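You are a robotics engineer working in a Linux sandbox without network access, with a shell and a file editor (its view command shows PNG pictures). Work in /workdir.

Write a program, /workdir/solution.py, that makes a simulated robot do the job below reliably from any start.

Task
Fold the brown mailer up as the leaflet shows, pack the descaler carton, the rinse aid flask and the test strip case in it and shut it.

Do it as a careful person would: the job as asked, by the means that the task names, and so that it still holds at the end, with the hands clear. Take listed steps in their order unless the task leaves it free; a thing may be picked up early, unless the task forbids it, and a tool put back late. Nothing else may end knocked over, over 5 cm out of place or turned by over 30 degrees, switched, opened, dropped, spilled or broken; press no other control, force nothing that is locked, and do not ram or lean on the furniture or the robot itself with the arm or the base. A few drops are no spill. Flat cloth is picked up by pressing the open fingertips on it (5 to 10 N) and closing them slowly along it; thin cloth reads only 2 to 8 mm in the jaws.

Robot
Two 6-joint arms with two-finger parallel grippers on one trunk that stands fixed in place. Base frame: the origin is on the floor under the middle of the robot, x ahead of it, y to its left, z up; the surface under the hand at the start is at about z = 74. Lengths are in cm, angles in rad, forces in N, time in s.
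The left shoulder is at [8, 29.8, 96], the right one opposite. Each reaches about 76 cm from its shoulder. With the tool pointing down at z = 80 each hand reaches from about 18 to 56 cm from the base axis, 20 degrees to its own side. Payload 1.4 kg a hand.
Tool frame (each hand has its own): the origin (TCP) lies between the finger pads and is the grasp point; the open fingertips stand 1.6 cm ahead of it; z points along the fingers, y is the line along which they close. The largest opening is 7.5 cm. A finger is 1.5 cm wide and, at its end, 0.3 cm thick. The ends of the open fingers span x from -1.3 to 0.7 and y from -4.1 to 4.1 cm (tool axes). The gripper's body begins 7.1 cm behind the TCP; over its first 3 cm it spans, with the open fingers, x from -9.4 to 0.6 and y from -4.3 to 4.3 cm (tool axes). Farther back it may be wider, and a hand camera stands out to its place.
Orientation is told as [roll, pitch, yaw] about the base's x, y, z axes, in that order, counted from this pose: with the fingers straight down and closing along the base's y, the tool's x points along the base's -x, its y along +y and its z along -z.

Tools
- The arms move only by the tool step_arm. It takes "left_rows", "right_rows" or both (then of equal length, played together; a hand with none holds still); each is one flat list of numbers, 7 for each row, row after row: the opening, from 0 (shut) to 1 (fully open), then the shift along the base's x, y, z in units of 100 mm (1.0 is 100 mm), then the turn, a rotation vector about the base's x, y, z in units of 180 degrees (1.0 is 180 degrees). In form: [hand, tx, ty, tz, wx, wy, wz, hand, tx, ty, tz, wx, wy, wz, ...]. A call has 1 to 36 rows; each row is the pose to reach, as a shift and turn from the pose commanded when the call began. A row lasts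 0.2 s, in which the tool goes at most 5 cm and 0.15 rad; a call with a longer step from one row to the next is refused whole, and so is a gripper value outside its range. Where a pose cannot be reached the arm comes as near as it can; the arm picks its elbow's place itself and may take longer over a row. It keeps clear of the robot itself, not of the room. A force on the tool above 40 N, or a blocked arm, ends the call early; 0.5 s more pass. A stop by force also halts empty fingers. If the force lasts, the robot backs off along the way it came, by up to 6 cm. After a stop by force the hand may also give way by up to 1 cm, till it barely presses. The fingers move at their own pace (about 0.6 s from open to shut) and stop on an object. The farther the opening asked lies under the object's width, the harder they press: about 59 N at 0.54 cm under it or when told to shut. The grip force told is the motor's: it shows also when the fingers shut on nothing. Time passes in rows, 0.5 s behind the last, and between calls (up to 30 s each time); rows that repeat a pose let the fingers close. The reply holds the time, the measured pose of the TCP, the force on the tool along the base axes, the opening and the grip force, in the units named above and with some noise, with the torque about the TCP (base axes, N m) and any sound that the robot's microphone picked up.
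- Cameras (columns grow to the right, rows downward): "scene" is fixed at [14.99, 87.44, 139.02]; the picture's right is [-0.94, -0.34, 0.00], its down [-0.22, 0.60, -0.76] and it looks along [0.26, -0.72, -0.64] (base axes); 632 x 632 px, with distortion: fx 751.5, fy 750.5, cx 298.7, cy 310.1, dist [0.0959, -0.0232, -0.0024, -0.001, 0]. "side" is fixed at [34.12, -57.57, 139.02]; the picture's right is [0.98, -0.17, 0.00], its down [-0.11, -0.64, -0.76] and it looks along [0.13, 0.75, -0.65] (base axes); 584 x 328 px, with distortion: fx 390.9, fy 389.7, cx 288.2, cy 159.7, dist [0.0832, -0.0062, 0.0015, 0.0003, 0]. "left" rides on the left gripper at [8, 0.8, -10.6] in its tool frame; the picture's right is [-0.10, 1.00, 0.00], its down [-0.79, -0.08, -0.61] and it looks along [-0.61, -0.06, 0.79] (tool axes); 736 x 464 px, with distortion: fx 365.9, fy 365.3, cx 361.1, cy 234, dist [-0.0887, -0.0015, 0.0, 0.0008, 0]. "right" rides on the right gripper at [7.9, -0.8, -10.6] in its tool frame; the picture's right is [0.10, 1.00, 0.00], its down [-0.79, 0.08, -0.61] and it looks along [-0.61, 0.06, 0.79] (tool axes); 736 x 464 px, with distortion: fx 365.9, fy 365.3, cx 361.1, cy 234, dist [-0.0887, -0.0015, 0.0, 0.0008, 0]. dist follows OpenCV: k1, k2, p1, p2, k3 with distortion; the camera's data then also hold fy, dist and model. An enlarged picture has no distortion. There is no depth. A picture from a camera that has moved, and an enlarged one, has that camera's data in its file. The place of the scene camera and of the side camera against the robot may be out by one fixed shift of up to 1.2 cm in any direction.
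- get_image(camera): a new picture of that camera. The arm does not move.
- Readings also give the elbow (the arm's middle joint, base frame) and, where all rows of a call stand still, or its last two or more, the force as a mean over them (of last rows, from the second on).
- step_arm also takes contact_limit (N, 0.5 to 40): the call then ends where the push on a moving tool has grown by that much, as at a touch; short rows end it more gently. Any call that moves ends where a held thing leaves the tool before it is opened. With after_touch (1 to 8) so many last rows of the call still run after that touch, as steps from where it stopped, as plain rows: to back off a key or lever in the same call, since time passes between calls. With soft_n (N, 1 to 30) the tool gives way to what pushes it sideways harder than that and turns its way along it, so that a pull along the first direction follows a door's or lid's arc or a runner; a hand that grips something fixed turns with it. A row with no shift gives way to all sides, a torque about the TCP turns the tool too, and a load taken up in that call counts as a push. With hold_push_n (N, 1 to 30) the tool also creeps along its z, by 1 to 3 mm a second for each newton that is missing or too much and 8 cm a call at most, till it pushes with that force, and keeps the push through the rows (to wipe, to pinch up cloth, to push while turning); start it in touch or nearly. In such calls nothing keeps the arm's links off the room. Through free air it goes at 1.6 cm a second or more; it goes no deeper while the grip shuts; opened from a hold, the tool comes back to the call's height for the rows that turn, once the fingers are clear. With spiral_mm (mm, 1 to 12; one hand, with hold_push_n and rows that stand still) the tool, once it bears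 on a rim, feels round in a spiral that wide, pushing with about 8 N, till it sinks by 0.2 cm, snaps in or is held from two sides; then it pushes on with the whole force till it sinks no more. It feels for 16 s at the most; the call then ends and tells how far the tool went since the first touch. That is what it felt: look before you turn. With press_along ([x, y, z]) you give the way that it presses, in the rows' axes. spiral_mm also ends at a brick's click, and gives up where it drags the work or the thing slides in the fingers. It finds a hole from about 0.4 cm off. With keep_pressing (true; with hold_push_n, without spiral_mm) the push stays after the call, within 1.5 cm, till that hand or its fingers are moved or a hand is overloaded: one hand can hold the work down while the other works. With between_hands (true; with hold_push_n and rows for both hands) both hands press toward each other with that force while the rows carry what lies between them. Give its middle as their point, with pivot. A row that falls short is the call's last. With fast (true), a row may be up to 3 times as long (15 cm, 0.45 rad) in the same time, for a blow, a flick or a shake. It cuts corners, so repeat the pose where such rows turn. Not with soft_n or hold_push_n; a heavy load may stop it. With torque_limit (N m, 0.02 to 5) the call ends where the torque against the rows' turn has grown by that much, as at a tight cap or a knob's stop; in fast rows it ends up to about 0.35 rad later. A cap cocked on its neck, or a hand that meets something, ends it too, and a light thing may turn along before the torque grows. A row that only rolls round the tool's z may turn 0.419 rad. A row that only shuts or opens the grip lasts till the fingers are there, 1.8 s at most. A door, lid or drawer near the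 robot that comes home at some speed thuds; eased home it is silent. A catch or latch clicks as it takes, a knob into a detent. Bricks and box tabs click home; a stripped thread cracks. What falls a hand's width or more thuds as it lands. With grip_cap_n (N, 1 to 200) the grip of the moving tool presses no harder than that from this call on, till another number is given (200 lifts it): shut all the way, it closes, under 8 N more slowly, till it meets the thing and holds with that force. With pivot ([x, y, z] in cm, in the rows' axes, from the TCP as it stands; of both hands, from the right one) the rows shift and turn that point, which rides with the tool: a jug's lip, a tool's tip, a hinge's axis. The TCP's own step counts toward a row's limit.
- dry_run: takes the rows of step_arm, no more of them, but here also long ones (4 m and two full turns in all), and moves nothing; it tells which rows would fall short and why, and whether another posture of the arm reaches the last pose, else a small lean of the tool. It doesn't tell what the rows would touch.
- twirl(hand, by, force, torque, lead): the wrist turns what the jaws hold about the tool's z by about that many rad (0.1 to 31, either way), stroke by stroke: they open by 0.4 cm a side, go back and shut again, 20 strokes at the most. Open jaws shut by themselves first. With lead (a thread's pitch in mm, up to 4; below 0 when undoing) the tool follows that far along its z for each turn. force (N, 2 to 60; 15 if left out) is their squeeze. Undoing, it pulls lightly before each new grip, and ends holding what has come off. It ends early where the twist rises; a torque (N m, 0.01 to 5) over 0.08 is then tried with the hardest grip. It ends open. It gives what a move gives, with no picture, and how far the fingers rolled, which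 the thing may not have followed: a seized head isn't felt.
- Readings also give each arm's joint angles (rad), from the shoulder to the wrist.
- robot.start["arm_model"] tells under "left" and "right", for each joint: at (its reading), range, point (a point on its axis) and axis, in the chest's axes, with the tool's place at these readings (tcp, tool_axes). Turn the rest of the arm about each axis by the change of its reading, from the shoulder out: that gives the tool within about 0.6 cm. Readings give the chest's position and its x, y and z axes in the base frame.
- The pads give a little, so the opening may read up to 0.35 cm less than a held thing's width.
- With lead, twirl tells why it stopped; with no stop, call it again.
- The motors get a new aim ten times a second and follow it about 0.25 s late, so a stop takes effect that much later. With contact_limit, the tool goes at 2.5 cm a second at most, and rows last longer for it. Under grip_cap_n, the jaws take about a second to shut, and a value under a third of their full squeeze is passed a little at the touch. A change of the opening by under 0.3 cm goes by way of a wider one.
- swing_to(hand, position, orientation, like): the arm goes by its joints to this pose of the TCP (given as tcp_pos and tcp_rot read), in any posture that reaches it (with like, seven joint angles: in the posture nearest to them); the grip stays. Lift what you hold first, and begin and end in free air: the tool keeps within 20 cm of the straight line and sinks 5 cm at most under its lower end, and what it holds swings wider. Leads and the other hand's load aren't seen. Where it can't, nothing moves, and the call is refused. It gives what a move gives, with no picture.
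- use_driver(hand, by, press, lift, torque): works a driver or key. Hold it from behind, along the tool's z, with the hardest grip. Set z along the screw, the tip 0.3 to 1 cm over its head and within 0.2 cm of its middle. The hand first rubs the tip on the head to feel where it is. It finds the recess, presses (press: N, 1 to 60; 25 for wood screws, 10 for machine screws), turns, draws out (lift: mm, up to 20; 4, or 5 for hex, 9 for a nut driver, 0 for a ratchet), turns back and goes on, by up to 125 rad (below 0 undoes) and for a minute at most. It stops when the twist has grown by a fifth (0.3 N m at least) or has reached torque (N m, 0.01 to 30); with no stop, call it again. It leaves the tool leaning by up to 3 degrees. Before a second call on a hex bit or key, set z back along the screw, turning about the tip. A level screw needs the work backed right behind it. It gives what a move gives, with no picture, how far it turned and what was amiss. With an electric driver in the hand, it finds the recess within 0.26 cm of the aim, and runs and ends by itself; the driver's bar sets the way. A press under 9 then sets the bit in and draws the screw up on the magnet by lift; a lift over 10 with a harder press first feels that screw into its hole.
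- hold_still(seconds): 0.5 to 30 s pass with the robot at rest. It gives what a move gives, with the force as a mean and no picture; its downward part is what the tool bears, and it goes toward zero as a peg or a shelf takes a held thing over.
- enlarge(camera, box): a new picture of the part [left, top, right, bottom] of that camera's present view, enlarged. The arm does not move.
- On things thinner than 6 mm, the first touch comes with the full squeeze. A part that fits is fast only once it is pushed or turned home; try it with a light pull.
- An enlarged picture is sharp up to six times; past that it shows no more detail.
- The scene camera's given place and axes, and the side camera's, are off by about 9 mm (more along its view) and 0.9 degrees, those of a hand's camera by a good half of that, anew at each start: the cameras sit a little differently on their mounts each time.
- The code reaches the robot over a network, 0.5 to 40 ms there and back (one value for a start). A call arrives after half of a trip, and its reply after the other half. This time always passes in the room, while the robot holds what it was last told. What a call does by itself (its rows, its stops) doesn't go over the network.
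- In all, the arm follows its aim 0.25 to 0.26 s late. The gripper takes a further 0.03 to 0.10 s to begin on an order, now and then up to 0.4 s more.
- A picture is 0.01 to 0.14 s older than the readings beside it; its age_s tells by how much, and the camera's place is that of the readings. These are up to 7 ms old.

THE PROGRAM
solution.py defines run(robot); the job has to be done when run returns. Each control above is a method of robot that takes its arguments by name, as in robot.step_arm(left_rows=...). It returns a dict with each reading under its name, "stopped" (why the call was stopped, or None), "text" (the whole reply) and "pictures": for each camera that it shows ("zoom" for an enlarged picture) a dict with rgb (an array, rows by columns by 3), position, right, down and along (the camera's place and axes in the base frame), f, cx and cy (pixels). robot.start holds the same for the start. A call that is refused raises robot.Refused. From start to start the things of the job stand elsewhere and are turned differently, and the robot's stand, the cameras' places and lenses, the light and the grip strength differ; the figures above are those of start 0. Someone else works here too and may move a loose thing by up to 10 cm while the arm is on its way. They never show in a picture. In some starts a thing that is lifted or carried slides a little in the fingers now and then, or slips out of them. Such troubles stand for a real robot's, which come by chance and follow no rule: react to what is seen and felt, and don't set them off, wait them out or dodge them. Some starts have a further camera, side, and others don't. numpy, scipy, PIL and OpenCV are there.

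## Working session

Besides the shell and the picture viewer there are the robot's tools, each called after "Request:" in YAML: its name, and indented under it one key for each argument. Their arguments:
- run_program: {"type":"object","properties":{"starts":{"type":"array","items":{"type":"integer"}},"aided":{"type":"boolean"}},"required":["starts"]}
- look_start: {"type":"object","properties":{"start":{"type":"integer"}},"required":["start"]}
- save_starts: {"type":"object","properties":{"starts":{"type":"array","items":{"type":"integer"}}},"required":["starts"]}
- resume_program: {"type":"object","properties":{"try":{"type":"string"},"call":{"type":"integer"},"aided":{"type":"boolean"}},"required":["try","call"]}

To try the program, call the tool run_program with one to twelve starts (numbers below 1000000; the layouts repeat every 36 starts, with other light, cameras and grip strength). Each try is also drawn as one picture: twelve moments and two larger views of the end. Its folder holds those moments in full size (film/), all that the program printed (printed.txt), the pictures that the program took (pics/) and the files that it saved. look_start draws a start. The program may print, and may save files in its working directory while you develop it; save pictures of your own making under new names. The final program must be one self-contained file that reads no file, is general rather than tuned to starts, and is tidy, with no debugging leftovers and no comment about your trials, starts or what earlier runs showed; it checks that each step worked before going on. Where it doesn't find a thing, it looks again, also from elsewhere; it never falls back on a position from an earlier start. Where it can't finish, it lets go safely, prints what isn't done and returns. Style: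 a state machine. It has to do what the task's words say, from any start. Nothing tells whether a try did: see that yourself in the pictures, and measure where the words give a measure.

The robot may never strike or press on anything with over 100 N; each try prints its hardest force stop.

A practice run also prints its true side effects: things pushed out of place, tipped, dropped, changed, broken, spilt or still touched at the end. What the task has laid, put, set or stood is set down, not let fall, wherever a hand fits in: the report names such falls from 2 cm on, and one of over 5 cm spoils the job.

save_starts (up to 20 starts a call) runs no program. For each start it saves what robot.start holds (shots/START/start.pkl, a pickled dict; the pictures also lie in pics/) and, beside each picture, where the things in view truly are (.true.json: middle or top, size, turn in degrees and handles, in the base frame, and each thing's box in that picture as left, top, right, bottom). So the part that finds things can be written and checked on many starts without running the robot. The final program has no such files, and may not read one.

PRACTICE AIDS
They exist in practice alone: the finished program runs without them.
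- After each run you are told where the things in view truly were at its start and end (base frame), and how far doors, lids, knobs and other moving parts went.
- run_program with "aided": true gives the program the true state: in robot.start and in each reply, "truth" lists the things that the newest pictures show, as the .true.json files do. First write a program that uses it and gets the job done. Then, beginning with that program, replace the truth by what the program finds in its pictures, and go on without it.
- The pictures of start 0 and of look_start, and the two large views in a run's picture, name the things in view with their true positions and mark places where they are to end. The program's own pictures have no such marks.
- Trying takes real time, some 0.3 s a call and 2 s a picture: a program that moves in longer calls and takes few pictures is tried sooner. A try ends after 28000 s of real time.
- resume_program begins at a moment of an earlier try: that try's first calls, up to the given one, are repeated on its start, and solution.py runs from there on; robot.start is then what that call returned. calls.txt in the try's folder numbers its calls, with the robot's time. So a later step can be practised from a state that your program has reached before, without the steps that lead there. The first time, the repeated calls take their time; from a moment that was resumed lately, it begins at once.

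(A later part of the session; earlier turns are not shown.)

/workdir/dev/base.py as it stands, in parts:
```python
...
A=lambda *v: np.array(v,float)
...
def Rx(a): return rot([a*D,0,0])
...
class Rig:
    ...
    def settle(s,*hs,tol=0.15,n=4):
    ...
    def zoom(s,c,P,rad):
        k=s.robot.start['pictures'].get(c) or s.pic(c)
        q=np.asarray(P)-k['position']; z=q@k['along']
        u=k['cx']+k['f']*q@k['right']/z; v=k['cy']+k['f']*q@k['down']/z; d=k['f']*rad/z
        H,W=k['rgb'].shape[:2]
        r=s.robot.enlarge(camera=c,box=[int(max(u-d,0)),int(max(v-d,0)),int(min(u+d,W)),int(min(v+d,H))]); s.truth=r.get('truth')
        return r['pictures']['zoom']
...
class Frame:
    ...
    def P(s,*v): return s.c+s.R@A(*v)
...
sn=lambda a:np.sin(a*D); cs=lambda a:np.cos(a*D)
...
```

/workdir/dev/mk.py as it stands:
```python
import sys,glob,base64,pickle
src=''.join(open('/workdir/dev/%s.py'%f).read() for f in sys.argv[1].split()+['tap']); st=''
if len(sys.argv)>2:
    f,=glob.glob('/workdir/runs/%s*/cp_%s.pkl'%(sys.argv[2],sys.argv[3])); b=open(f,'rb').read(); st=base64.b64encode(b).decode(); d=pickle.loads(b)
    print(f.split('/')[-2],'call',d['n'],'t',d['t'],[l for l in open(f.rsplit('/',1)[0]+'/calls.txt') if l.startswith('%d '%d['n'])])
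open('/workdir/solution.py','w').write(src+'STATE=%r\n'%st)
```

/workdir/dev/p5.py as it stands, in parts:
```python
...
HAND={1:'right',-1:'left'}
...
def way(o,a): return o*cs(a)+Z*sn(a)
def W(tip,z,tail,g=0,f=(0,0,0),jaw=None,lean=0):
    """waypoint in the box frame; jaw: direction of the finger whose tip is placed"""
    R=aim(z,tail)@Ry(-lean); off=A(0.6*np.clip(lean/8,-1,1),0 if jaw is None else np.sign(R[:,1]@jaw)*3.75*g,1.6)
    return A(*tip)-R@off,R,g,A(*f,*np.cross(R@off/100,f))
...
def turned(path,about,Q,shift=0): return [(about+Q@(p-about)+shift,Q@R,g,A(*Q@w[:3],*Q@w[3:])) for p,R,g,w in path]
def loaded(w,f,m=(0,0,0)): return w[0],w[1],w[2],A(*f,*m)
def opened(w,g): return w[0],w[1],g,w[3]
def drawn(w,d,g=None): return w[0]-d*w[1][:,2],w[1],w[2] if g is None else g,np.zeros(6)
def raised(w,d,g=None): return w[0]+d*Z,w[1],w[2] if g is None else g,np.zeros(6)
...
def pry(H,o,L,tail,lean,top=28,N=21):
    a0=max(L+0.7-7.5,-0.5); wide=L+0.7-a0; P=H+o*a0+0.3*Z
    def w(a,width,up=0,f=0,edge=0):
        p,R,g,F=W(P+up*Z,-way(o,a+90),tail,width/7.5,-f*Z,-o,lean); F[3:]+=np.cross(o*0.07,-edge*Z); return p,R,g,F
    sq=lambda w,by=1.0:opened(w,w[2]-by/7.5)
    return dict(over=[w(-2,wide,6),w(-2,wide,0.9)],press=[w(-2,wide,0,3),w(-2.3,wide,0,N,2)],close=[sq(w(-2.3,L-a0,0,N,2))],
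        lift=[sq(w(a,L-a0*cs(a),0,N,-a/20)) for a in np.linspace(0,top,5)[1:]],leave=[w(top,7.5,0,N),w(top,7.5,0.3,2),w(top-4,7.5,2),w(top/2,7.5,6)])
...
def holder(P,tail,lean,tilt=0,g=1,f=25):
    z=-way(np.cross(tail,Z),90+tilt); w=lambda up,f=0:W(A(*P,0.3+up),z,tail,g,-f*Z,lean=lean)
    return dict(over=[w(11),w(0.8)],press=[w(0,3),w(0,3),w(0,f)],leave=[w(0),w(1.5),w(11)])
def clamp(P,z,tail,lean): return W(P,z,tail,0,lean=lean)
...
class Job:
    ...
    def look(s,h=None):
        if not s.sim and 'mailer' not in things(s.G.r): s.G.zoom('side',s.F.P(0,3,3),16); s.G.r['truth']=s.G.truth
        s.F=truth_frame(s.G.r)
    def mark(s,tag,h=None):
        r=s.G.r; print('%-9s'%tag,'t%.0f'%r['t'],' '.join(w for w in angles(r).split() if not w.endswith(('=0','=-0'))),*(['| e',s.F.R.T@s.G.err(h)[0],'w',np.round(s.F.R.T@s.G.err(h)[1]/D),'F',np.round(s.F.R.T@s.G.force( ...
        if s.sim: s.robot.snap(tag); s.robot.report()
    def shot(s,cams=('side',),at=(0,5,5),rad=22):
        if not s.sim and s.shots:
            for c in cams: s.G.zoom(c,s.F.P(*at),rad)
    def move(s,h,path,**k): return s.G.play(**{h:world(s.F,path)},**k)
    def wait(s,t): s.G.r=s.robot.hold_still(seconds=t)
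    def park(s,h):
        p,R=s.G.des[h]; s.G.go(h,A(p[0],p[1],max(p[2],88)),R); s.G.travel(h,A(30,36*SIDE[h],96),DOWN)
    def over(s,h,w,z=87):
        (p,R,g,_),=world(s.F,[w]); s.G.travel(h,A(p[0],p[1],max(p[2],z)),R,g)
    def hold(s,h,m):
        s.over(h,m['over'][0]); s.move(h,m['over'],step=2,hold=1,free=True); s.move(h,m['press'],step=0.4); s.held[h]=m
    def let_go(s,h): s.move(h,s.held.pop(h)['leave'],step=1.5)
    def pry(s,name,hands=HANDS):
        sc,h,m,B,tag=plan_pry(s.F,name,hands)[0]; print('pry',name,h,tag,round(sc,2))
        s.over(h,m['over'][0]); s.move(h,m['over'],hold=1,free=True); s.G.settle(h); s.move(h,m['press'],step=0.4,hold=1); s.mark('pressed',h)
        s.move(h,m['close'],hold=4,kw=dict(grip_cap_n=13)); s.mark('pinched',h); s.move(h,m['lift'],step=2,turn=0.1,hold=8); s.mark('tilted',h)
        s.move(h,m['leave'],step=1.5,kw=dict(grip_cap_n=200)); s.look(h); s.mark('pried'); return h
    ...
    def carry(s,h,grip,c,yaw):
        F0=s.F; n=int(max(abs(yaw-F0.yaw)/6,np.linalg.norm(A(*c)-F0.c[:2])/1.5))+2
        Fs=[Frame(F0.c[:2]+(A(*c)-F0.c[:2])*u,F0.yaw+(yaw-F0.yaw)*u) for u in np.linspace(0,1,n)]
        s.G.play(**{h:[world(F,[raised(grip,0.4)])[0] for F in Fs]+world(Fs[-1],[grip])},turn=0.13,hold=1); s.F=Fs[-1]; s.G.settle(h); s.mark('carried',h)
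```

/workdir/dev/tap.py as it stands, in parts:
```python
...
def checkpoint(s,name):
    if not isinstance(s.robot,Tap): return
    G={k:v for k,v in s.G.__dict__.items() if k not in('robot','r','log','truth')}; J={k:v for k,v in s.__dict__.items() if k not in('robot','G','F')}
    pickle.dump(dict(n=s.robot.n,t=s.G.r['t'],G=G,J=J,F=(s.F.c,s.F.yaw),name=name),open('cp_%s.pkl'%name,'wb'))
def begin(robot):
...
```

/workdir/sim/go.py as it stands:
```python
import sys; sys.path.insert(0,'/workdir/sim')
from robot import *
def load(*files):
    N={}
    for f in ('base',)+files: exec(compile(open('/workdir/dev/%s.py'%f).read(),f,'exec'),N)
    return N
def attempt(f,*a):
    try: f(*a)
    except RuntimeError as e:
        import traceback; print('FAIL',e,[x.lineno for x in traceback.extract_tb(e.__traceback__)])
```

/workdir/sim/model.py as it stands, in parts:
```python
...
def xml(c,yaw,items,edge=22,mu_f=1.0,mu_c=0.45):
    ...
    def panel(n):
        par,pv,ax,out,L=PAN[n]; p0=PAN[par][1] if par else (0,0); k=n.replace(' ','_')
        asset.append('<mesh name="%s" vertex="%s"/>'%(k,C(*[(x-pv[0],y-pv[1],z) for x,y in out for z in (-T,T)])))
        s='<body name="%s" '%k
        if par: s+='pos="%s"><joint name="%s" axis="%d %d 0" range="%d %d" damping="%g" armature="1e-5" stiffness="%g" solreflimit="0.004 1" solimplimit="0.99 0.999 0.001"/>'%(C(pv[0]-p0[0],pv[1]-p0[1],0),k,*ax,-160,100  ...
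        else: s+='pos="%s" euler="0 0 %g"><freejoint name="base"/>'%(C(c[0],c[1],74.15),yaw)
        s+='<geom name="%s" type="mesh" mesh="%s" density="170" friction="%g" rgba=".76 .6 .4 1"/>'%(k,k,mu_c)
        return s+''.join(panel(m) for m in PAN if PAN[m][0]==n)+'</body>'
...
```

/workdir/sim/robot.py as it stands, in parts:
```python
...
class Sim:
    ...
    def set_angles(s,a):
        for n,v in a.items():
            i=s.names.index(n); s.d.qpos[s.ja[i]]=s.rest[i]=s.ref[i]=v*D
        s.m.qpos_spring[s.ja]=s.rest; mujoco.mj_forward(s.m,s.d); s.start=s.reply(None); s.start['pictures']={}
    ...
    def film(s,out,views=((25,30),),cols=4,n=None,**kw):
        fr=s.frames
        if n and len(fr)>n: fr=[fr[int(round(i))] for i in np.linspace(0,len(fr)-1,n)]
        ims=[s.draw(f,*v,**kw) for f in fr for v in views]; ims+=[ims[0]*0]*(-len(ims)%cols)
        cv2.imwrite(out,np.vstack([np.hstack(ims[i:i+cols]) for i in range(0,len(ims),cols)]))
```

Request:
resume_program:
  try: "020_start20"
  call: 11
  aided: true

```text
start 20: the program ran to its end; ended at 179 s after 82 calls; force stops 0; side effects: kit box is still touched; kit box right dust is still touched; picture: runs/022_start20/film.png
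truly, at the start (base frame, cm): brown mailer middle [41.6, -2.1, 74.1], turned -83.0 degrees; descaler carton middle [42.7, -38.3, 74.9], turned -108.0 degrees; brown mailer inside top [42.0, -2.0, 74.3], turned -83.0 degrees; rinse aid flask middle [62.6, 20.5, 75.0], turned 138.0 degrees; test strip case middle [63.7, -33.5, 74.8], turned 97.0 degrees; brown mailer right front ear middle [34.5, -15.0, 74.1], turned to -0.0 degrees (shut 90.0, open 0.0); brown mailer front wall middle [32.9, -3.2, 74.1], turned to -0.0 degrees (shut 90.0, open 0.0); brown mailer right outer wall middle [43.3, -15.3, 74.1], turned to -0.0 degrees (shut 90.0, open 0.0); brown mailer right wall top middle [43.7, -19.0, 74.1], turned to 0.0 degrees (shut 90.0, open 0.0); brown mailer right inner wall middle [44.2, -22.7, 74.1], turned to 0.0 degrees (shut 90.0, open 0.0); brown mailer right back ear middle [51.7, -12.8, 74.1], turned to 0.0 degrees (shut 90.0, open 0.0); brown mailer left inner wall middle [39.1, 18.6, 74.1], turned to 0.0 degrees (shut 90.0, open 0.0); cream pot middle [63.3, 61.0, 77.1], turned 90.0 degrees; brown mailer left front ear middle [31.5, 8.6, 74.1], turned to -0.0 degrees (shut 90.0, open 0.0); brown mailer back wall middle [50.4, -1.0, 74.1], turned to -0.0 degrees (shut 90.0, open 0.0); brown mailer left wall top middle [39.5, 14.9, 74.1], turned to 0.0 degrees (shut 90.0, open 0.0)
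truly, at the end (base frame, cm): brown mailer middle [33.7, 0.0, 74.1], turned -93.0 degrees; descaler carton middle [42.7, -38.3, 74.9], turned -108.0 degrees; brown mailer inside top [34.1, 0.0, 74.3], turned -93.0 degrees; rinse aid flask middle [62.6, 20.5, 75.0], turned 138.0 degrees; test strip case middle [63.7, -33.5, 74.8], turned 97.0 degrees; brown mailer right lid wing middle [44.7, -9.2, 83.6], turned to 91.6 degrees (shut 90.0, open 0.0); brown mailer front wall middle [27.9, 0.3, 77.6], turned to 83.9 degrees (shut 90.0, open 0.0); brown mailer left outer wall middle [34.4, 13.3, 74.2], turned to 0.7 degrees (shut 90.0, open 0.0); brown mailer left front ear middle [28.5, 12.2, 77.4], turned to -0.9 degrees (shut 90.0, open 0.0); brown mailer right back ear middle [38.9, -12.2, 77.4], turned to 0.3 degrees (shut 90.0, open 0.0); brown mailer back wall middle [39.5, -0.3, 77.6], turned to 82.7 degrees (shut 90.0, open 0.0); brown mailer lid middle [45.2, -0.6, 81.1], turned to -82.0 degrees (shut 90.0, open 0.0); brown mailer left back ear middle [40.1, 11.6, 77.4], turned to 0.2 degrees (shut 90.0, open 0.0); brown mailer tuck flap middle [53.5, -1.0, 81.2], turned to 0.3 degrees (shut 90.0, open 0.0); brown mailer left lid wing middle [45.7, 10.6, 81.1], turned to 0.2 degrees (shut 90.0, open 0.0); brown mailer right outer wall middle [33.0, -13.3, 74.2], turned to 0.0 degrees (shut 90.0, open 0.0)
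truly, parts that move: brown mailer right front ear turns from 90 (shut) to 0 (open) degrees: -0 at the start, -13.4 to -0 on the way, -0.9 at the end; brown mailer front wall turns from 90 (shut) to 0 (open) degrees: -0 at the start, -0 to 141.5 on the way, 83.9 at the end; brown mailer right outer wall turns from 90 (shut) to 0 (open) degrees: -0 at the start, -0 to 0.3 on the way, 0 at the end; brown mailer right wall top turns from 90 (shut) to 0 (open) degrees: 0 at the start, 0 to 0 on the way, 0 at the end; brown mailer right inner wall turns from 90 (shut) to 0 (open) degrees: 0 at the start, 0 to 0 on the way, -0 at the end; brown mailer right back ear turns from 90 (shut) to 0 (open) degrees: 0 at the start, 0 to 0.3 on the way, 0.3 at the end; brown mailer left inner wall turns from 90 (shut) to 0 (open) degrees: 0 at the start, 0 to 0 on the way, -0 at the end; brown mailer left front ear turns from 90 (shut) to 0 (open) degrees: -0 at the start, -13.4 to 0.1 on the way, -0.9 at the end
  3. -1.] g 0.22 55.0
placed    t92 [34.2, 0.4, 74.2] y-90.0 t0 LFE=-1 RFE=-1
pry right lid wing right (0, 1, 30, 30) 0.4
pressed   t101 [34.2, 0.4, 74.2] y-90.0 t0 RFE=-1 | e [-0.33  0.9   0.4 ] w [ 2.  1. -0.] F [ 0. -2. 23.] g 7.2 0.1
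pinched   t103 [34.2, 0.2, 74.2] y-90.0 t0 RFE=-1 | e [-0.33  0.86  0.38] w [ 2.  1. -0.] F [ 1. -4. 25.] g 6.24 9.5
tilted    t107 [34.2, 0.2, 74.2] y-90.0 t0 RFE=-1 RLW=11 | e [-0.11  0.51  0.28] w [2. 1. 0.] F [-0.  0. 22.] g 5.37 0.1
pried     t110 [34.2, 0.2, 74.2] y-90.0 t0 RFE=-1 RLW=11
wedge right lid wing right (0, 1, 15, 32) hold ((-6, 15), 0, 30) gap 6.1 score 1.09
beside    t129 [34.2, 0.2, 74.2] y-90.0 t0 RLW=11 | e [-0.08  0.06 -0.02] w [-0.  0. -0.] F [ 2.  4. -2.] g 0.0 40.9
met       t131 [34.2, 0.2, 74.2] y-90.0 t0 RLW=11 | e [0.41 0.3  0.02] w [ 0. -1. -1.] F [ 5.  0. -1.] g 0.0 40.8
lifting   t133 [34.2, 0.2, 74.2] y-90.0 t0 RLW=35 | e [-0.14  0.32  0.49] w [ 1. -0. -0.] F [ 4. -1. -2.] g 0.0 40.8
lifted    t135 [34.2, 0.2, 74.2] y-90.0 t0 RLW=80 | e [-0.12  0.94  0.84] w [ 2.  0. -1.] F [ 4. -2. -0.] g 0.0 41.1
folded    t137 [34.2, 0.2, 74.2] y-90.0 t0 RLW=172 | e [-0.58  1.    0.39] w [ 2.  1. -0.] F [ 4. -5.  9.] g 0.0 40.8
held      t144 [34.2, 0.2, 74.2] y-90.0 t0 RLW=172 | e [-0.56  0.97  0.43] w [ 2.  1. -0.] F [ 4. -6.  9.] g 0.0 40.9
eased     t146 [34.2, 0.2, 74.2] y-90.0 t0 RLW=102 | e [0.1  0.06 0.05] w [1. 0. 0.] F [ 0.  3. -0.] g 0.0 40.7
wing      t160 [34.2, 0.2, 74.2] y-90.0 t0 LFE=-1 RFE=-1
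  !! 166.4 left hand out of reach, approached as far as the arm can: row 7 (row 7: the arm would meet the robot's body; short by 0.8 cm and 0.017 rad)
gripped   t174 [34.2, 0.2, 74.1] y-90.0 t0 FW=84 LFE=-1 RLW=90 | e [ 0.06 -0.08  0.04] w [-0. -0.  0.] F [-1. -0.  3.] g 0.23 55.2
crank 15  t175 [34.2, 0.2, 74.1] y-90.0 t0 BW=8 FW=84 LFE=-1 L=-8 RLW=90 | e [ 0.31 -0.23  0.78] w [ 0. -0. -0.] F [ 1.  0. -6.] g 0.23 55.2
crank 30  t176 [34.0, 0.1, 74.3] y-91.0 t1 BW=14 FW=84 LFE=-1 LOW=1 L=-16 RLW=90 | e [-0.01 -0.25  1.04] w [ 0. -0.  0.] F [-1.  6. -8.] g 0.23 54.8
crank 50  t177 [33.9, 0.1, 74.4] y-92.0 t3 BW=31 FW=84 LFE=-1 LOW=1 L=-33 RLW=90 | e [-0.28 -0.33  0.65] w [ 0. -0.  1.] F [-2.  9. -8.] g 0.23 54.8
crank 70  t178 [33.7, 0.0, 74.1] y-93.0 t0 BW=61 FW=84 LFE=-1 LOW=1 L=-61 RLW=92 | e [-0.51  0.38  0.45] w [1. 1. 1.] F [-0.  9. -3.] g 0.24 54.6
crank 90  t179 [33.7, 0.0, 74.1] y-93.0 t0 BW=82 FW=84 LFE=-1 LOW=1 L=-82 RLW=92 | e [-0.44  0.6   0.19] w [1. 1. 0.] F [-1.  8.  3.] g 0.25 54.8
```

```bash
cd /workdir
head -30 runs/022_start20/printed.txt | cut -c1-170
cat > dev/e11.py <<'E'
def crank(s,h,grip,steps):
    C=A(0,12.3,0.15); path=[]
    for w,l,down in steps:
        Mw=0.38*(0.47*w+5)*D; Ml=0.35*(0.47*(w-l)+5)*D; top=A(0,5.39,0.15)+6.91*way(Y,w)
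        p,=turned([grip],C,Rx(l),top-C); f=(Mw+Ml)/0.069*way(Y,w+90)-down*way(Y,w)
        path.append(loaded(p,f,np.cross((top-p[0])/100*A(0,1,1),f)-Ml*X))
    s.move(h,path,step=1)
def work(s):
    grip=clamp(A(8.72,16.3,2.0),-Z,Y,25)
    crank(s,'right',grip,[(100,0,14)]); s.mark('100','right'); s.let_go('left'); s.park('left'); s.mark('free','right')
    for st in ((115,0,10),(130,0,5),(140,0,2),(148,0,2)):
        crank(s,'right',grip,[st]); s.mark('crank %d'%st[0],'right')
    s.shot(); s.wait(10); s.mark('held','right')
    C=A(0,12.3,0.15)
    for w in (135,120,105,90):
        top=A(0,5.39,0.15)+6.91*way(Y,w); p,=turned([grip],C,Rx(0),top-C); u=(w-86)/62; f=13*u*way(Y,w+90)-(2+8*u)*way(Y,w)
        s.move('right',[loaded(p,f,np.cross((top-p[0])/100*A(0,1,1),f)-0.4*u*X)],step=1); s.mark('ease %d'%w,'right')
    s.move('right',[opened(loaded(p,(0,0,0)),0.5)],hold=2); s.move('right',[drawn(p,7,0.5)]); s.park('right'); s.G.zoom('side',s.F.P(0,5,5),16); s.G.r['truth']=s.G.truth; s.look(); s.mark('back'); checkpoint(s,'back')
def run(robot): work(begin(robot))
E
sim/run dev/mk.py "base p5 e11" 022 crank90
```

```text
resumed pried 22.5 22.5
wedge front wall left (-7, 1, 28, 20) hold ((7, 1), 90, 0) gap 5.5 score 0.36
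beside    t48 [41.6, -2.1, 74.1] y-83.0 t0 FW=9 | e [0.04 0.07 0.06] w [ 0. -0.  0.] F [-0. -0. -3.] g 7.45 0.1
met       t49 [41.6, -2.1, 74.1] y-83.0 t0 FW=13 | e [-0.09 -0.51 -0.11] w [-1.  0. -0.] F [-3. -6.  2.] g 7.49 1.7
lifting   t50 [41.7, -2.1, 74.1] y-83.0 t0 FW=40 | e [ 0.03 -0.65  0.16] w [-2. -0. -0.] F [ 0. -3. -5.] g 6.02 1.8
lifted    t52 [41.8, -2.1, 74.1] y-84.0 t0 FW=88 | e [ 0.25 -0.45  0.14] w [-1. -0. -1.] F [-2. -6.  2.] g 3.02 1.5
folded    t54 [41.8, -2.1, 74.1] y-84.0 t0 FW=141 LFE=-11 RFE=-11 | e [ 0.27  0.18 -0.52] w [ 0. -0. -1.] F [-5. -9. 14.] g 3.01 0.9
held      t64 [41.8, -2.1, 74.1] y-84.0 t0 FW=142 LFE=-13 RFE=-13 | e [ 0.3   0.2  -0.45] w [ 0. -0. -1.] F [ -5. -10.  15.] g 3.01 1.4
eased     t66 [41.8, -2.1, 74.1] y-84.0 t0 FW=92 LFE=-1 RFE=-1 | e [-0.1  -0.69 -0.41] w [-2.  0. -1.] F [ 1.  2. -2.] g 2.98 0.1
front     t74 [41.8, -2.1, 74.1] y-84.0 t0 FW=84 LFE=-1 RFE=-1
gripped   t80 [41.9, -2.0, 74.1] y-84.0 t0 FW=90 LFE=-1 RFE=-1 | e [-0.22 -0.1   0.11] w [-0.  0. -0.] F [3. 1. 5.] g 0.22 54.4
carried   t84 [34.2, 0.4, 74.2] y-90.0 t0 FW=89 LFE=-1 RFE=-1 | e [ 0.08 -0.   -0.02] w [-0.  0. -0.] F [ 4.  3. -1.] g 0.22 55.0
placed    t92 [34.2, 0.4, 74.2] y-90.0 t0 LFE=-1 RFE=-1
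pry right lid wing right (0, 1, 30, 30) 0.4
pressed   t101 [34.2, 0.4, 74.2] y-90.0 t0 RFE=-1 | e [-0.33  0.9   0.4 ] w [ 2.  1. -0.] F [ 0. -2. 23.] g 7.2 0.1
pinched   t103 [34.2, 0.2, 74.2] y-90.0 t0 RFE=-1 | e [-0.33  0.86  0.38] w [ 2.  1. -0.] F [ 1. -4. 25.] g 6.24 9.5
tilted    t107 [34.2, 0.2, 74.2] y-90.0 t0 RFE=-1 RLW=11 | e [-0.11  0.51  0.28] w [2. 1. 0.] F [-0.  0. 22.] g 5.37 0.1
pried     t110 [34.2, 0.2, 74.2] y-90.0 t0 RFE=-1 RLW=11
wedge right lid wing right (0, 1, 15, 32) hold ((-6, 15), 0, 30) gap 6.1 score 1.09
beside    t129 [34.2, 0.2, 74.2] y-90.0 t0 RLW=11 | e [-0.08  0.06 -0.02] w [-0.  0. -0.] F [ 2.  4. -2.] g 0.0 40.9
met       t131 [34.2, 0.2, 74.2] y-90.0 t0 RLW=11 | e [0.41 0.3  0.02] w [ 0. -1. -1.] F [ 5.  0. -1.] g 0.0 40.8
lifting   t133 [34.2, 0.2, 74.2] y-90.0 t0 RLW=35 | e [-0.14  0.32  0.49] w [ 1. -0. -0.] F [ 4. -1. -2.] g 0.0 40.8
lifted    t135 [34.2, 0.2, 74.2] y-90.0 t0 RLW=80 | e [-0.12  0.94  0.84] w [ 2.  0. -1.] F [ 4. -2. -0.] g 0.0 41.1
folded    t137 [34.2, 0.2, 74.2] y-90.0 t0 RLW=172 | e [-0.58  1.    0.39] w [ 2.  1. -0.] F [ 4. -5.  9.] g 0.0 40.8
held      t144 [34.2, 0.2, 74.2] y-90.0 t0 RLW=172 | e [-0.56  0.97  0.43] w [ 2.  1. -0.] F [ 4. -6.  9.] g 0.0 40.9
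eased     t146 [34.2, 0.2, 74.2] y-90.0 t0 RLW=102 | e [0.1  0.06 0.05] w [1. 0. 0.] F [ 0.  3. -0.] g 0.0 40.7
wing      t160 [34.2, 0.2, 74.2] y-90.0 t0 LFE=-1 RFE=-1
  !! 166.4 left hand out of reach, approached as far as the arm can: row 7 (row 7: the arm would meet the robot's body; short by 0.8 cm and 0.017 rad)
gripped   t174 [34.2, 0.2, 74.1] y-90.0 t0 FW=84 LFE=-1 RLW=90 | e [ 0.06 -0.08  0.04] w [-0. -0.  0.] F [-1. -0.  3.] g 0.23 55.2
crank 15  t175 [34.2, 0.2, 74.1] y-90.0 t0 BW=8 FW=84 LFE=-1 L=-8 RLW=90 | e [ 0.31 -0.23  0.78] w [ 0. -0. -0.] F [ 1.  0. -6.] g 0.23 55.2
022_start20 call 93 t 179.3 ['93 179.3 s enlarge\n']
```

```bash
cd /workdir; tail -5 runs/022_start20/calls.txt; head -14 runs/022_start20/calls.txt
```

```text
89 177.0 s step_arm
90 178.1 s step_arm
91 179.3 s step_arm
92 179.3 s get_image
93 179.3 s enlarge
1 0.8 s step_arm
2 2.1 s step_arm
3 2.8 s step_arm
4 4.5 s step_arm
5 9.4 s step_arm
6 11.3 s step_arm
7 12.2 s step_arm
8 14.6 s step_arm
9 16.1 s step_arm
10 19.8 s step_arm
11 22.5 s step_arm
12 23.6 s step_arm
13 28.2 s step_arm
14 31.3 s step_arm
```

Request:
resume_program:
  try: "022_start20"
  call: 93
  aided: true

```text
start 20: the program ran to its end; ended at 209 s after 21 calls; force stops 0; side effects: none; picture: runs/023_start20/film.png
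truly, at the start (base frame, cm): brown mailer middle [41.6, -2.1, 74.1], turned -83.0 degrees; descaler carton middle [42.7, -38.3, 74.9], turned -108.0 degrees; brown mailer inside top [42.0, -2.0, 74.3], turned -83.0 degrees; rinse aid flask middle [62.6, 20.5, 75.0], turned 138.0 degrees; test strip case middle [63.7, -33.5, 74.8], turned 97.0 degrees; brown mailer right front ear middle [34.5, -15.0, 74.1], turned to -0.0 degrees (shut 90.0, open 0.0); brown mailer front wall middle [32.9, -3.2, 74.1], turned to -0.0 degrees (shut 90.0, open 0.0); brown mailer right outer wall middle [43.3, -15.3, 74.1], turned to -0.0 degrees (shut 90.0, open 0.0); brown mailer right wall top middle [43.7, -19.0, 74.1], turned to 0.0 degrees (shut 90.0, open 0.0); brown mailer right inner wall middle [44.2, -22.7, 74.1], turned to 0.0 degrees (shut 90.0, open 0.0); brown mailer right back ear middle [51.7, -12.8, 74.1], turned to 0.0 degrees (shut 90.0, open 0.0); brown mailer left inner wall middle [39.1, 18.6, 74.1], turned to 0.0 degrees (shut 90.0, open 0.0); cream pot middle [63.3, 61.0, 77.1], turned 90.0 degrees; brown mailer left front ear middle [31.5, 8.6, 74.1], turned to -0.0 degrees (shut 90.0, open 0.0); brown mailer back wall middle [50.4, -1.0, 74.1], turned to -0.0 degrees (shut 90.0, open 0.0); brown mailer left wall top middle [39.5, 14.9, 74.1], turned to 0.0 degrees (shut 90.0, open 0.0)
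truly, at the end (base frame, cm): brown mailer middle [31.3, -0.8, 74.1], turned -89.0 degrees; descaler carton middle [42.7, -38.3, 74.9], turned -108.0 degrees; brown mailer inside top [31.7, -0.8, 74.3], turned -89.0 degrees; rinse aid flask middle [62.6, 20.5, 75.0], turned 138.0 degrees; test strip case middle [63.7, -33.5, 74.8], turned 97.0 degrees; brown mailer right inner wall middle [31.6, -21.6, 74.2], turned to -0.0 degrees (shut 90.0, open 0.0); brown mailer left inner wall middle [31.0, 20.0, 74.2], turned to 0.0 degrees (shut 90.0, open 0.0); brown mailer right wall top middle [31.6, -17.9, 74.2], turned to 0.0 degrees (shut 90.0, open 0.0); brown mailer left wall top middle [31.1, 16.2, 74.2], turned to 0.0 degrees (shut 90.0, open 0.0); brown mailer right front ear middle [25.7, -12.8, 77.4], turned to -0.8 degrees (shut 90.0, open 0.0); brown mailer right back ear middle [37.9, -12.6, 77.3], turned to -1.4 degrees (shut 90.0, open 0.0); brown mailer right outer wall middle [31.5, -14.1, 74.2], turned to 0.0 degrees (shut 90.0, open 0.0); brown mailer left front ear middle [25.3, 11.0, 77.4], turned to -0.8 degrees (shut 90.0, open 0.0); brown mailer left outer wall middle [31.1, 12.5, 74.2], turned to 0.0 degrees (shut 90.0, open 0.0); brown mailer right lid wing middle [44.4, -9.2, 82.5], turned to 92.6 degrees (shut 90.0, open 0.0); brown mailer left back ear middle [37.6, 11.1, 77.3], turned to -1.4 degrees (shut 90.0, open 0.0)
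truly, parts that move: brown mailer right front ear turns from 90 (shut) to 0 (open) degrees: -0 at the start, -13.4 to -0 on the way, -0.8 at the end; brown mailer front wall turns from 90 (shut) to 0 (open) degrees: -0 at the start, -0 to 141.5 on the way, 83.4 at the end; brown mailer right outer wall turns from 90 (shut) to 0 (open) degrees: -0 at the start, -0 to 0.3 on the way, 0 at the end; brown mailer right wall top turns from 90 (shut) to 0 (open) degrees: 0 at the start, 0 to 0 on the way, 0 at the end; brown mailer right inner wall turns from 90 (shut) to 0 (open) degrees: 0 at the start, 0 to 0 on the way, -0 at the end; brown mailer right back ear turns from 90 (shut) to 0 (open) degrees: 0 at the start, -3.1 to 0.3 on the way, -1.4 at the end; brown mailer left inner wall turns from 90 (shut) to 0 (open) degrees: 0 at the start, 0 to 0 on the way, 0 at the end; brown mailer left front ear turns from 90 (shut) to 0 (open) degrees: -0 at the start, -13.4 to 0.1 on the way, -0.8 at the end
resumed crank90 179.3 179.3
100       t180 [33.7, 0.0, 74.1] y-93.0 t0 BW=106 FW=84 LFE=-1 LOW=1 L=-108 RLW=91 | e [-0.38  1.87  0.5 ] w [4. 0. 1.] F [-2.  4. 11.] g 0.18 55.0
free      t186 [31.6, -1.4, 74.1] y-90.0 t0 BW=127 FW=83 LLW=2 L=-138 RFE=-1 RLW=93 | e [-1.34  5.51  2.24] w [12.  3. -1.] F [-1.  1.  7.] g 0.21 55.4
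crank 115 t187 [31.5, -1.4, 74.2] y-90.0 t0 BW=131 FW=83 LLW=5 L=-140 RFE=-1 RLW=93 | e [-1.24  4.11  1.74] w [10.  3. -1.] F [-1.  4. 10.] g 0.21 55.7
crank 130 t188 [31.5, -1.4, 74.1] y-90.0 t0 BW=134 FW=83 LLW=7 L=-140 RFE=-1 RLW=93 | e [-1.23  3.27  0.94] w [ 7.  3. -1.] F [-1.  4. 10.] g 0.21 55.3
crank 140 t189 [31.4, -1.4, 74.1] y-90.0 t0 BW=136 FW=83 LLW=8 L=-140 RBE=-1 RFE=-1 RLW=93 | e [-1.2   2.62  0.13] w [ 6.  3. -1.] F [ 0.  5. 15.] g 0.21 54.7
crank 148 t190 [31.4, -1.4, 74.2] y-90.0 t0 BW=137 FW=83 LLW=8 L=-140 RBE=-2 RFE=-1 RLW=93 | e [-1.29  2.17 -0.43] w [ 5.  3. -1.] F [ 1.  2. 22.] g 0.21 54.9
held      t200 [31.4, -1.4, 74.2] y-90.0 t0 BW=137 FW=83 LLW=8 L=-140 RBE=-3 RFE=-1 RLW=93 | e [-1.27  2.28 -0.37] w [ 5.  3. -1.] F [ 0.  1. 22.] g 0.21 55.5
ease 135  t201 [31.4, -1.4, 74.1] y-90.0 t0 BW=135 FW=83 LLW=8 L=-140 RBE=-3 RFE=-1 RLW=94 | e [-1.34  2.52  0.47] w [ 6.  3. -1.] F [ 3. -4.  8.] g 0.21 55.2
ease 120  t202 [31.4, -1.4, 74.2] y-89.0 t0 BW=132 FW=83 LLW=8 L=-139 RBE=-1 RFE=-1 RLW=94 | e [-1.36  3.51  1.53] w [ 8.  3. -1.] F [ 1. -3.  7.] g 0.21 54.8
ease 105  t203 [31.4, -1.4, 74.2] y-89.0 t0 BW=118 FW=83 LLW=1 L=-127 RBE=-1 RFE=-1 RLW=94 | e [-1.37  3.74  1.34] w [ 9.  3. -1.] F [ 2. -4.  6.] g 0.21 55.2
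ease 90   t204 [31.3, -0.9, 74.2] y-89.0 t0 BW=80 FW=83 LLW=1 L=-83 RBE=-1 RFE=-1 RLW=93 | e [-0.71  1.34  0.41] w [ 4.  2. -1.] F [ 1. -3.  2.] g 0.21 54.5
back      t209 [31.3, -0.8, 74.1] y-89.0 t0 LBE=-1 LFE=-1 RBE=-1 RFE=-1 RLW=93
```

```bash
cd /workdir
sed -i 's/\*ax,-160,100/*ax,-140,100/; s/L\*0.0167)/L*0.02)/' sim/model.py
cat >> dev/p5.py <<'E'
def ear(k,j,top=158,wall=88):
    """k: right/left, j: back/front"""
    up=way(j*Y,wall); n=way(j*Y,wall+90); H=A(k*9.49,j*5.39,0.15)
    def w(e,g=0,m=0):
        d=k*X*cs(e)+n*sn(e); p,R,g,_=W(H+3.4*d+4.4*up,-up,-j*d,g,lean=22*(j>0)); return p,R,g,A(0,0,0,*(m*0.128*(0.47*e+5)*D*np.cross(d,-k*X*sn(e)+n*cs(e))))
    e0=0 if j>0 else 22
    first=W(H+3.2*k*X+4.4*up+0.7*j*Y,-up,-j*(k*X*cs(e0)+n*sn(e0)),0.45,lean=22*(j>0))
    return dict(over=[raised(first,7),first],shut=[w(e0+8,0.3),w(e0+8)],fold=[w(e,0,1) for e in np.linspace(e0+20,top,12)],back=[w(e,0,(e-90)/70) for e in np.linspace(top,92,6)[1:]],leave=[w(92,0.25),w(92,0.25),raised(w(92,0.25),7)])
def side_point(k,a,b,r):
    o=k*X; return A(k*9.82,-0.4,0.15)+6.91*way(o,a)+0.68*way(o,a+b/2)+r*way(o,a+b)+0.15*way(o,a+b-90)
def roll(k,lean=22):
    o=k*X
    def w(a,b,r,t,width,f=(0,0,0),back=0): return W(side_point(k,a,b,r)+back*o,-way(o,90-t),Y,width/7.5,f,-o,lean)
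    def edge(a,b,bite,pre):
        return W(side_point(k,a,b,6.89)+0.3*o-bite*way(o,70),-way(o,58),Y,0,-pre*way(o,a+b/2)+1.5*way(o,a+b+90),-o,lean)
    start=W(A(k*25.5,-0.4,0.4),-way(o,58),Y,0,lean=lean)
    return dict(over=[raised(start,6),start],meet=[edge(0,11,0.9,2.5)],lift=[edge(8,18,0.9,3),edge(16,24,1.0,2.5),edge(26,30,1.8,2),edge(36,36,3.2,1)],
      curl=[w(46,44,3.3,33,0,-2.5*o,0.3),w(60,50,3.3,35,0,-3*o,0.3),w(74,58,3.3,38,3,3*way(o,215),0.2),w(84,72,3.3,38,7.5,3*way(o,225)),w(90,88,3.3,36,7.5,3*way(o,240))],
      home=[w(91,90,3.3,34,4.5,-2*Z)],down=[w(91,b,3.3,t,(0.68*sn(b/2)+3.3*sn(b)-0.15*cs(b)+0.1)/cs(t)-0.35,-f*Z) for b,t,f in ((110,26,3),(130,17,3),(150,8,2),(168,2,1))],
      shut=[w(90,180,3.5,0,0.98),opened(w(90,180,3.5,0,0.98),0)],leave=[opened(w(90,180,3.5,0,0.98),0.35),raised(w(90,180,3.5,0,0.98),8,0.35)])
def do_ear(s,k,j):
    h=HAND[k]; m=ear(k,j); s.over(h,m['over'][0],90); s.move(h,m['over'],hold=1,free=True); s.G.settle(h); s.move(h,m['shut'],hold=3); s.mark('ear held',h)
    s.move(h,m['fold'][:6],turn=0.13); s.mark('ear half',h); s.move(h,m['fold'][6:],turn=0.13); s.mark('ear over',h); s.wait(5); s.move(h,m['back'],turn=0.13); s.mark('ear back',h); s.move(h,m['leave']); s.mark('ear free')
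def do_side(s,k):
    h=HAND[k]; m=roll(k); s.over(h,m['over'][0],88); s.move(h,m['over'],hold=1,free=True); s.G.settle(h); s.move(h,m['meet'],step=0.5,hold=1); s.mark('met',h)
    for part in ('lift','curl','home','down'):
        for w in m[part]: s.move(h,[w],step=1); s.mark(part,h)
    s.move(h,m['shut'],hold=4); s.mark('shut',h); s.shot(at=(0,0,4),rad=16); s.move(h,m['leave'],hold=1); s.mark('left')
E
cat > dev/e12.py <<'E'
def place(s,c):
    h='left'; grip=clamp(A(-4,-5.8,4.6),-Z,X,0)
    s.over(h,drawn(grip,6,0.6)); s.move(h,[drawn(grip,6,0.6),opened(grip,0.6)],free=True); s.move(h,[grip],hold=4); s.mark('gripped',h)
    s.carry(h,grip,c,-90); s.move(h,[opened(grip,0.4)],hold=2); s.move(h,[drawn(grip,7,0.4)]); s.look(); s.mark('placed')
def work(s):
    if s.sim: s.park('left'); s.park('right')
    else: place(s,(38,0))
    s.hold('left',holder((-13.5,0),X,20,g=0)); checkpoint(s,'h'); do_ear(s,1,-1); do_ear(s,1,1); s.park('right'); s.let_go('left'); s.look(); s.shot(); checkpoint(s,'ears')
    s.pry('right inner wall',('right',)); s.park('right'); s.hold('left',holder((-5,-0.5),Y,22,tilt=8,g=0)); checkpoint(s,'h2'); do_side(s,1); checkpoint(s,'side')
def run(robot): work(begin(robot))
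E
cat > sim/t6.py <<'E'
from go import *
import sys
N=load('p5','tap',sys.argv[1]); globals().update({k:v for k,v in N.items() if k[0]!='_'})
r=Sim((38,0),-90,edge=22,err=0,seed=1)
r.set_angles({'front wall':84,'back wall':82,'lid':-83,'right lid wing':95,'left lid wing':100,**eval(sys.argv[2] if len(sys.argv)>2 else '{}')}); s=Job(r)
attempt(work,s)
r.film('view/a.png',views=((12,22),),cols=6,span=44,W=300,H=220,at=(3,0,8))
E
sim/run sim/t6.py e12 | cut -c1-200
```

```text
ear held  t19 [37.9, -0.2, 74.2] y-87 t0 BW=79 FW=88 LLW=100 LWT=1 L=-86 RFE=26 RLW=95 | e [-0.7  -0.45 -0.04] w [-0.  1.  0.] F [ 4. -4.  3.] g 0.17 22.8
ear half  t22 [37.7, 0.1, 74.2] y-87 t0 BW=79 FW=89 LLW=100 LWT=1 L=-85 RFE=92 RLW=95 ROW=-1 | e [-0.09 -0.61 -0.28] w [-1.  0. -0.] F [ 7. -9.  2.] g 0.24 33.7
ear over  t25 [38.0, 0.1, 74.2] y-85 t0 BW=79 FW=85 LLW=100 LWT=1 L=-85 RFE=153 RLW=95 | e [ 0.09 -0.78 -0.26] w [-2.  0. -0.] F [-7.  8. -1.] g 0.25 32.9
ear back  t33 [37.7, 0.0, 74.2] y-82 t1 BW=79 FW=83 LLW=100 L=-85 RFE=85 RLW=95 ROW=-1 | e [-0.56 -1.47 -0.67] w [-3. -0. -1.] F [-3. 13.  2.] g 0.25 34.3
ear free  t34 [37.7, 0.0, 74.2] y-82 t0 BW=79 FW=84 LLW=100 L=-85 RFE=84 RLW=95
ear held  t42 [37.7, 0.1, 74.2] y-82 t0 BW=77 FW=84 LLW=100 L=-85 RFE=84 RLW=95 | e [ 0.07 -0.14 -0.03] w [-0. -0. -0.] F [-3. 13. -1.] g 0.08 0
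ear half  t45 [37.7, 0.1, 74.2] y-82 t0 BW=77 FW=84 LLW=100 L=-85 RFE=84 RLW=95 | e [ 0.02 -0.12 -0.06] w [-0. -0.  0.] F [  8. -10.   2.] g 0.08 0
ear over  t48 [37.7, 0.1, 74.2] y-82 t0 BW=77 FW=84 LLW=100 L=-85 RFE=84 RLW=95 | e [ 0.14 -0.15 -0.05] w [-0. -0.  0.] F [ 10. -13.   0.] g 0.08 0
ear back  t56 [37.7, 0.1, 74.2] y-82 t0 BW=77 FW=84 LLW=100 L=-85 RFE=84 RLW=95 | e [ 0.07 -0.11 -0.03] w [-0. -0.  1.] F [-8. 10. -2.] g 0.08 0.0
ear free  t57 [37.6, 0.1, 74.2] y-82 t0 BW=77 FW=84 LLW=100 L=-85 RFE=84 RLW=95
pry right inner wall right (0, 1, 0, 30) 1.0
pressed   t70 [37.6, 0.1, 74.2] y-82 t0 BW=77 FW=84 LLW=100 L=-85 RFE=84 RIW=1 RLW=95 RWT=-1 | e [-0.    0.39  0.  ] w [ 1.  0. -0.] F [-1.  2. 27.] g 7.5 0
pinched   t72 [37.6, -0.1, 74.2] y-82 t0 BW=77 FW=84 LLW=100 L=-85 RFE=84 RIW=1 RLW=95 RWT=-1 | e [-0.4   0.35  0.  ] w [1. 0. 0.] F [ 3. -4. 26.] g 6.1 13.0
tilted    t76 [37.5, 0.2, 74.2] y-82 t0 BW=76 FW=84 LLW=100 L=-85 RBE=-2 RFE=84 RIW=1 RLW=95 RWT=-2 | e [-0.16  0.2   0.11] w [0. 1. 1.] F [ 4. -8. 22.] g 5.78 0
   hits: right_tail1/right_back_ear t74-76 4.4N
pried     t78 [37.4, 0.4, 74.2] y-81 t0 BW=77 FW=84 LLW=100 L=-85 RFE=84 RLW=95
   hits: right_tail1/right_back_ear t76-77 3.3N
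met       t94 [36.6, 1.0, 74.2] y-82 t0 BW=77 FW=84 LLW=100 L=-85 RFE=84 RLW=95 | e [ 1.04  0.23 -0.42] w [ 1. -2. -1.] F [ 6. 10. -5.] g 0.08 0.0
lift      t96 [36.5, 1.1, 74.2] y-82 t0 BW=77 FW=84 LLW=100 L=-85 RFE=84 RLW=95 | e [ 1.29  0.53 -0.28] w [ 1. -3. -1.] F [ 2.  4. -6.] g 0.08 0.0
lift      t97 [36.4, 1.2, 74.1] y-82 t0 BW=77 FW=84 LLW=100 L=-85 RFE=84 RLW=95 | e [ 1.31  0.56 -0.29] w [ 1. -3. -1.] F [ 2.  3. -6.] g 0.08 0.0
lift      t98 [36.2, 1.3, 74.1] y-82 t0 BW=77 FW=84 LLW=100 L=-85 RFE=84 RLW=95 | e [ 1.05  0.49 -0.17] w [ 1. -2. -1.] F [ 4. 11. -4.] g 0.08 0
lift      t99 [36.1, 1.4, 74.2] y-83 t0 BW=77 FW=84 LLW=100 L=-85 RFE=84 RLW=95 | e [ 0.74  0.29 -0.17] w [ 0. -2. -1.] F [ 4. 11. -2.] g 0.08 0
curl      t100 [36.0, 1.4, 74.1] y-83 t0 BW=77 FW=84 LLW=100 L=-85 RFE=84 RLW=95 | e [ 0.87  0.21 -0.31] w [ 0. -2. -1.] F [ 3. 12. -2.] g 0.08 0.0
curl      t101 [35.9, 1.5, 74.1] y-83 t0 BW=77 FW=84 LLW=100 L=-85 RFE=84 RLW=95 | e [ 0.92  0.18 -0.4 ] w [ 0. -2. -1.] F [ 2. 12. -2.] g 0.08 0.0
curl      t102 [35.8, 1.6, 74.1] y-83 t0 BW=77 FW=84 LLW=100 L=-85 RFE=84 RLW=95 | e [0.51 0.67 0.28] w [ 1. -1. -1.] F [2. 0. 7.] g 3.0 0.0
curl      t103 [35.7, 1.6, 74.2] y-83 t0 BW=77 FW=84 LLW=100 L=-85 RFE=84 RLW=95 | e [0.24 0.7  0.52] w [ 1.  0. -1.] F [2. 1. 7.] g 7.5 0
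curl      t104 [35.6, 1.7, 74.2] y-83 t0 BW=77 FW=84 LLW=100 L=-85 RFE=84 RLW=95 | e [-0.03  0.73  0.72] w [ 2.  1. -0.] F [2. 1. 7.] g 7.5 0
home      t105 [35.6, 1.7, 74.2] y-83 t0 BW=77 FW=84 LLW=100 L=-85 RFE=84 RLW=95 | e [-0.4   0.48  0.72] w [1. 1. 0.] F [ 1. -1. -7.] g 4.5 0.0
down      t106 [35.6, 1.7, 74.2] y-83 t0 BW=77 FW=84 LLW=100 L=-85 RFE=84 RLW=95 | e [-0.56  0.71  0.66] w [2. 2. 0.] F [ 3. -8.  1.] g 3.89 0.0
down      t107 [35.6, 1.7, 74.1] y-83 t0 BW=77 FW=84 LLW=100 L=-85 RFE=84 RLW=95 | e [-0.55  0.92  0.93] w [2. 2. 0.] F [  4. -11.   3.] g 3.14 0
down      t108 [35.6, 1.7, 74.2] y-83 t0 BW=77 FW=84 LLW=100 L=-85 RFE=84 RLW=95 | e [-0.29  0.54  0.54] w [ 1.  1. -0.] F [  5. -10.   2.] g 2.21 0
down      t109 [35.6, 1.7, 74.2] y-83 t0 BW=77 FW=84 LLW=100 L=-85 RFE=84 RLW=95 | e [-0.08  0.23  0.23] w [ 1.  0. -0.] F [  6. -10.   2.] g 1.26 0
shut      t110 [35.6, 1.7, 74.2] y-83 t0 BW=77 FW=84 LLW=100 L=-85 RFE=84 RLW=95 | e [ 0.03 -0.05 -0.03] w [-0.  0. -0.] F [  6. -10.   2.] g 0.08 0
left      t112 [35.6, 1.7, 74.2] y-83 t0 BW=77 FW=84 LLW=100 L=-85 RFE=84 RLW=95
```

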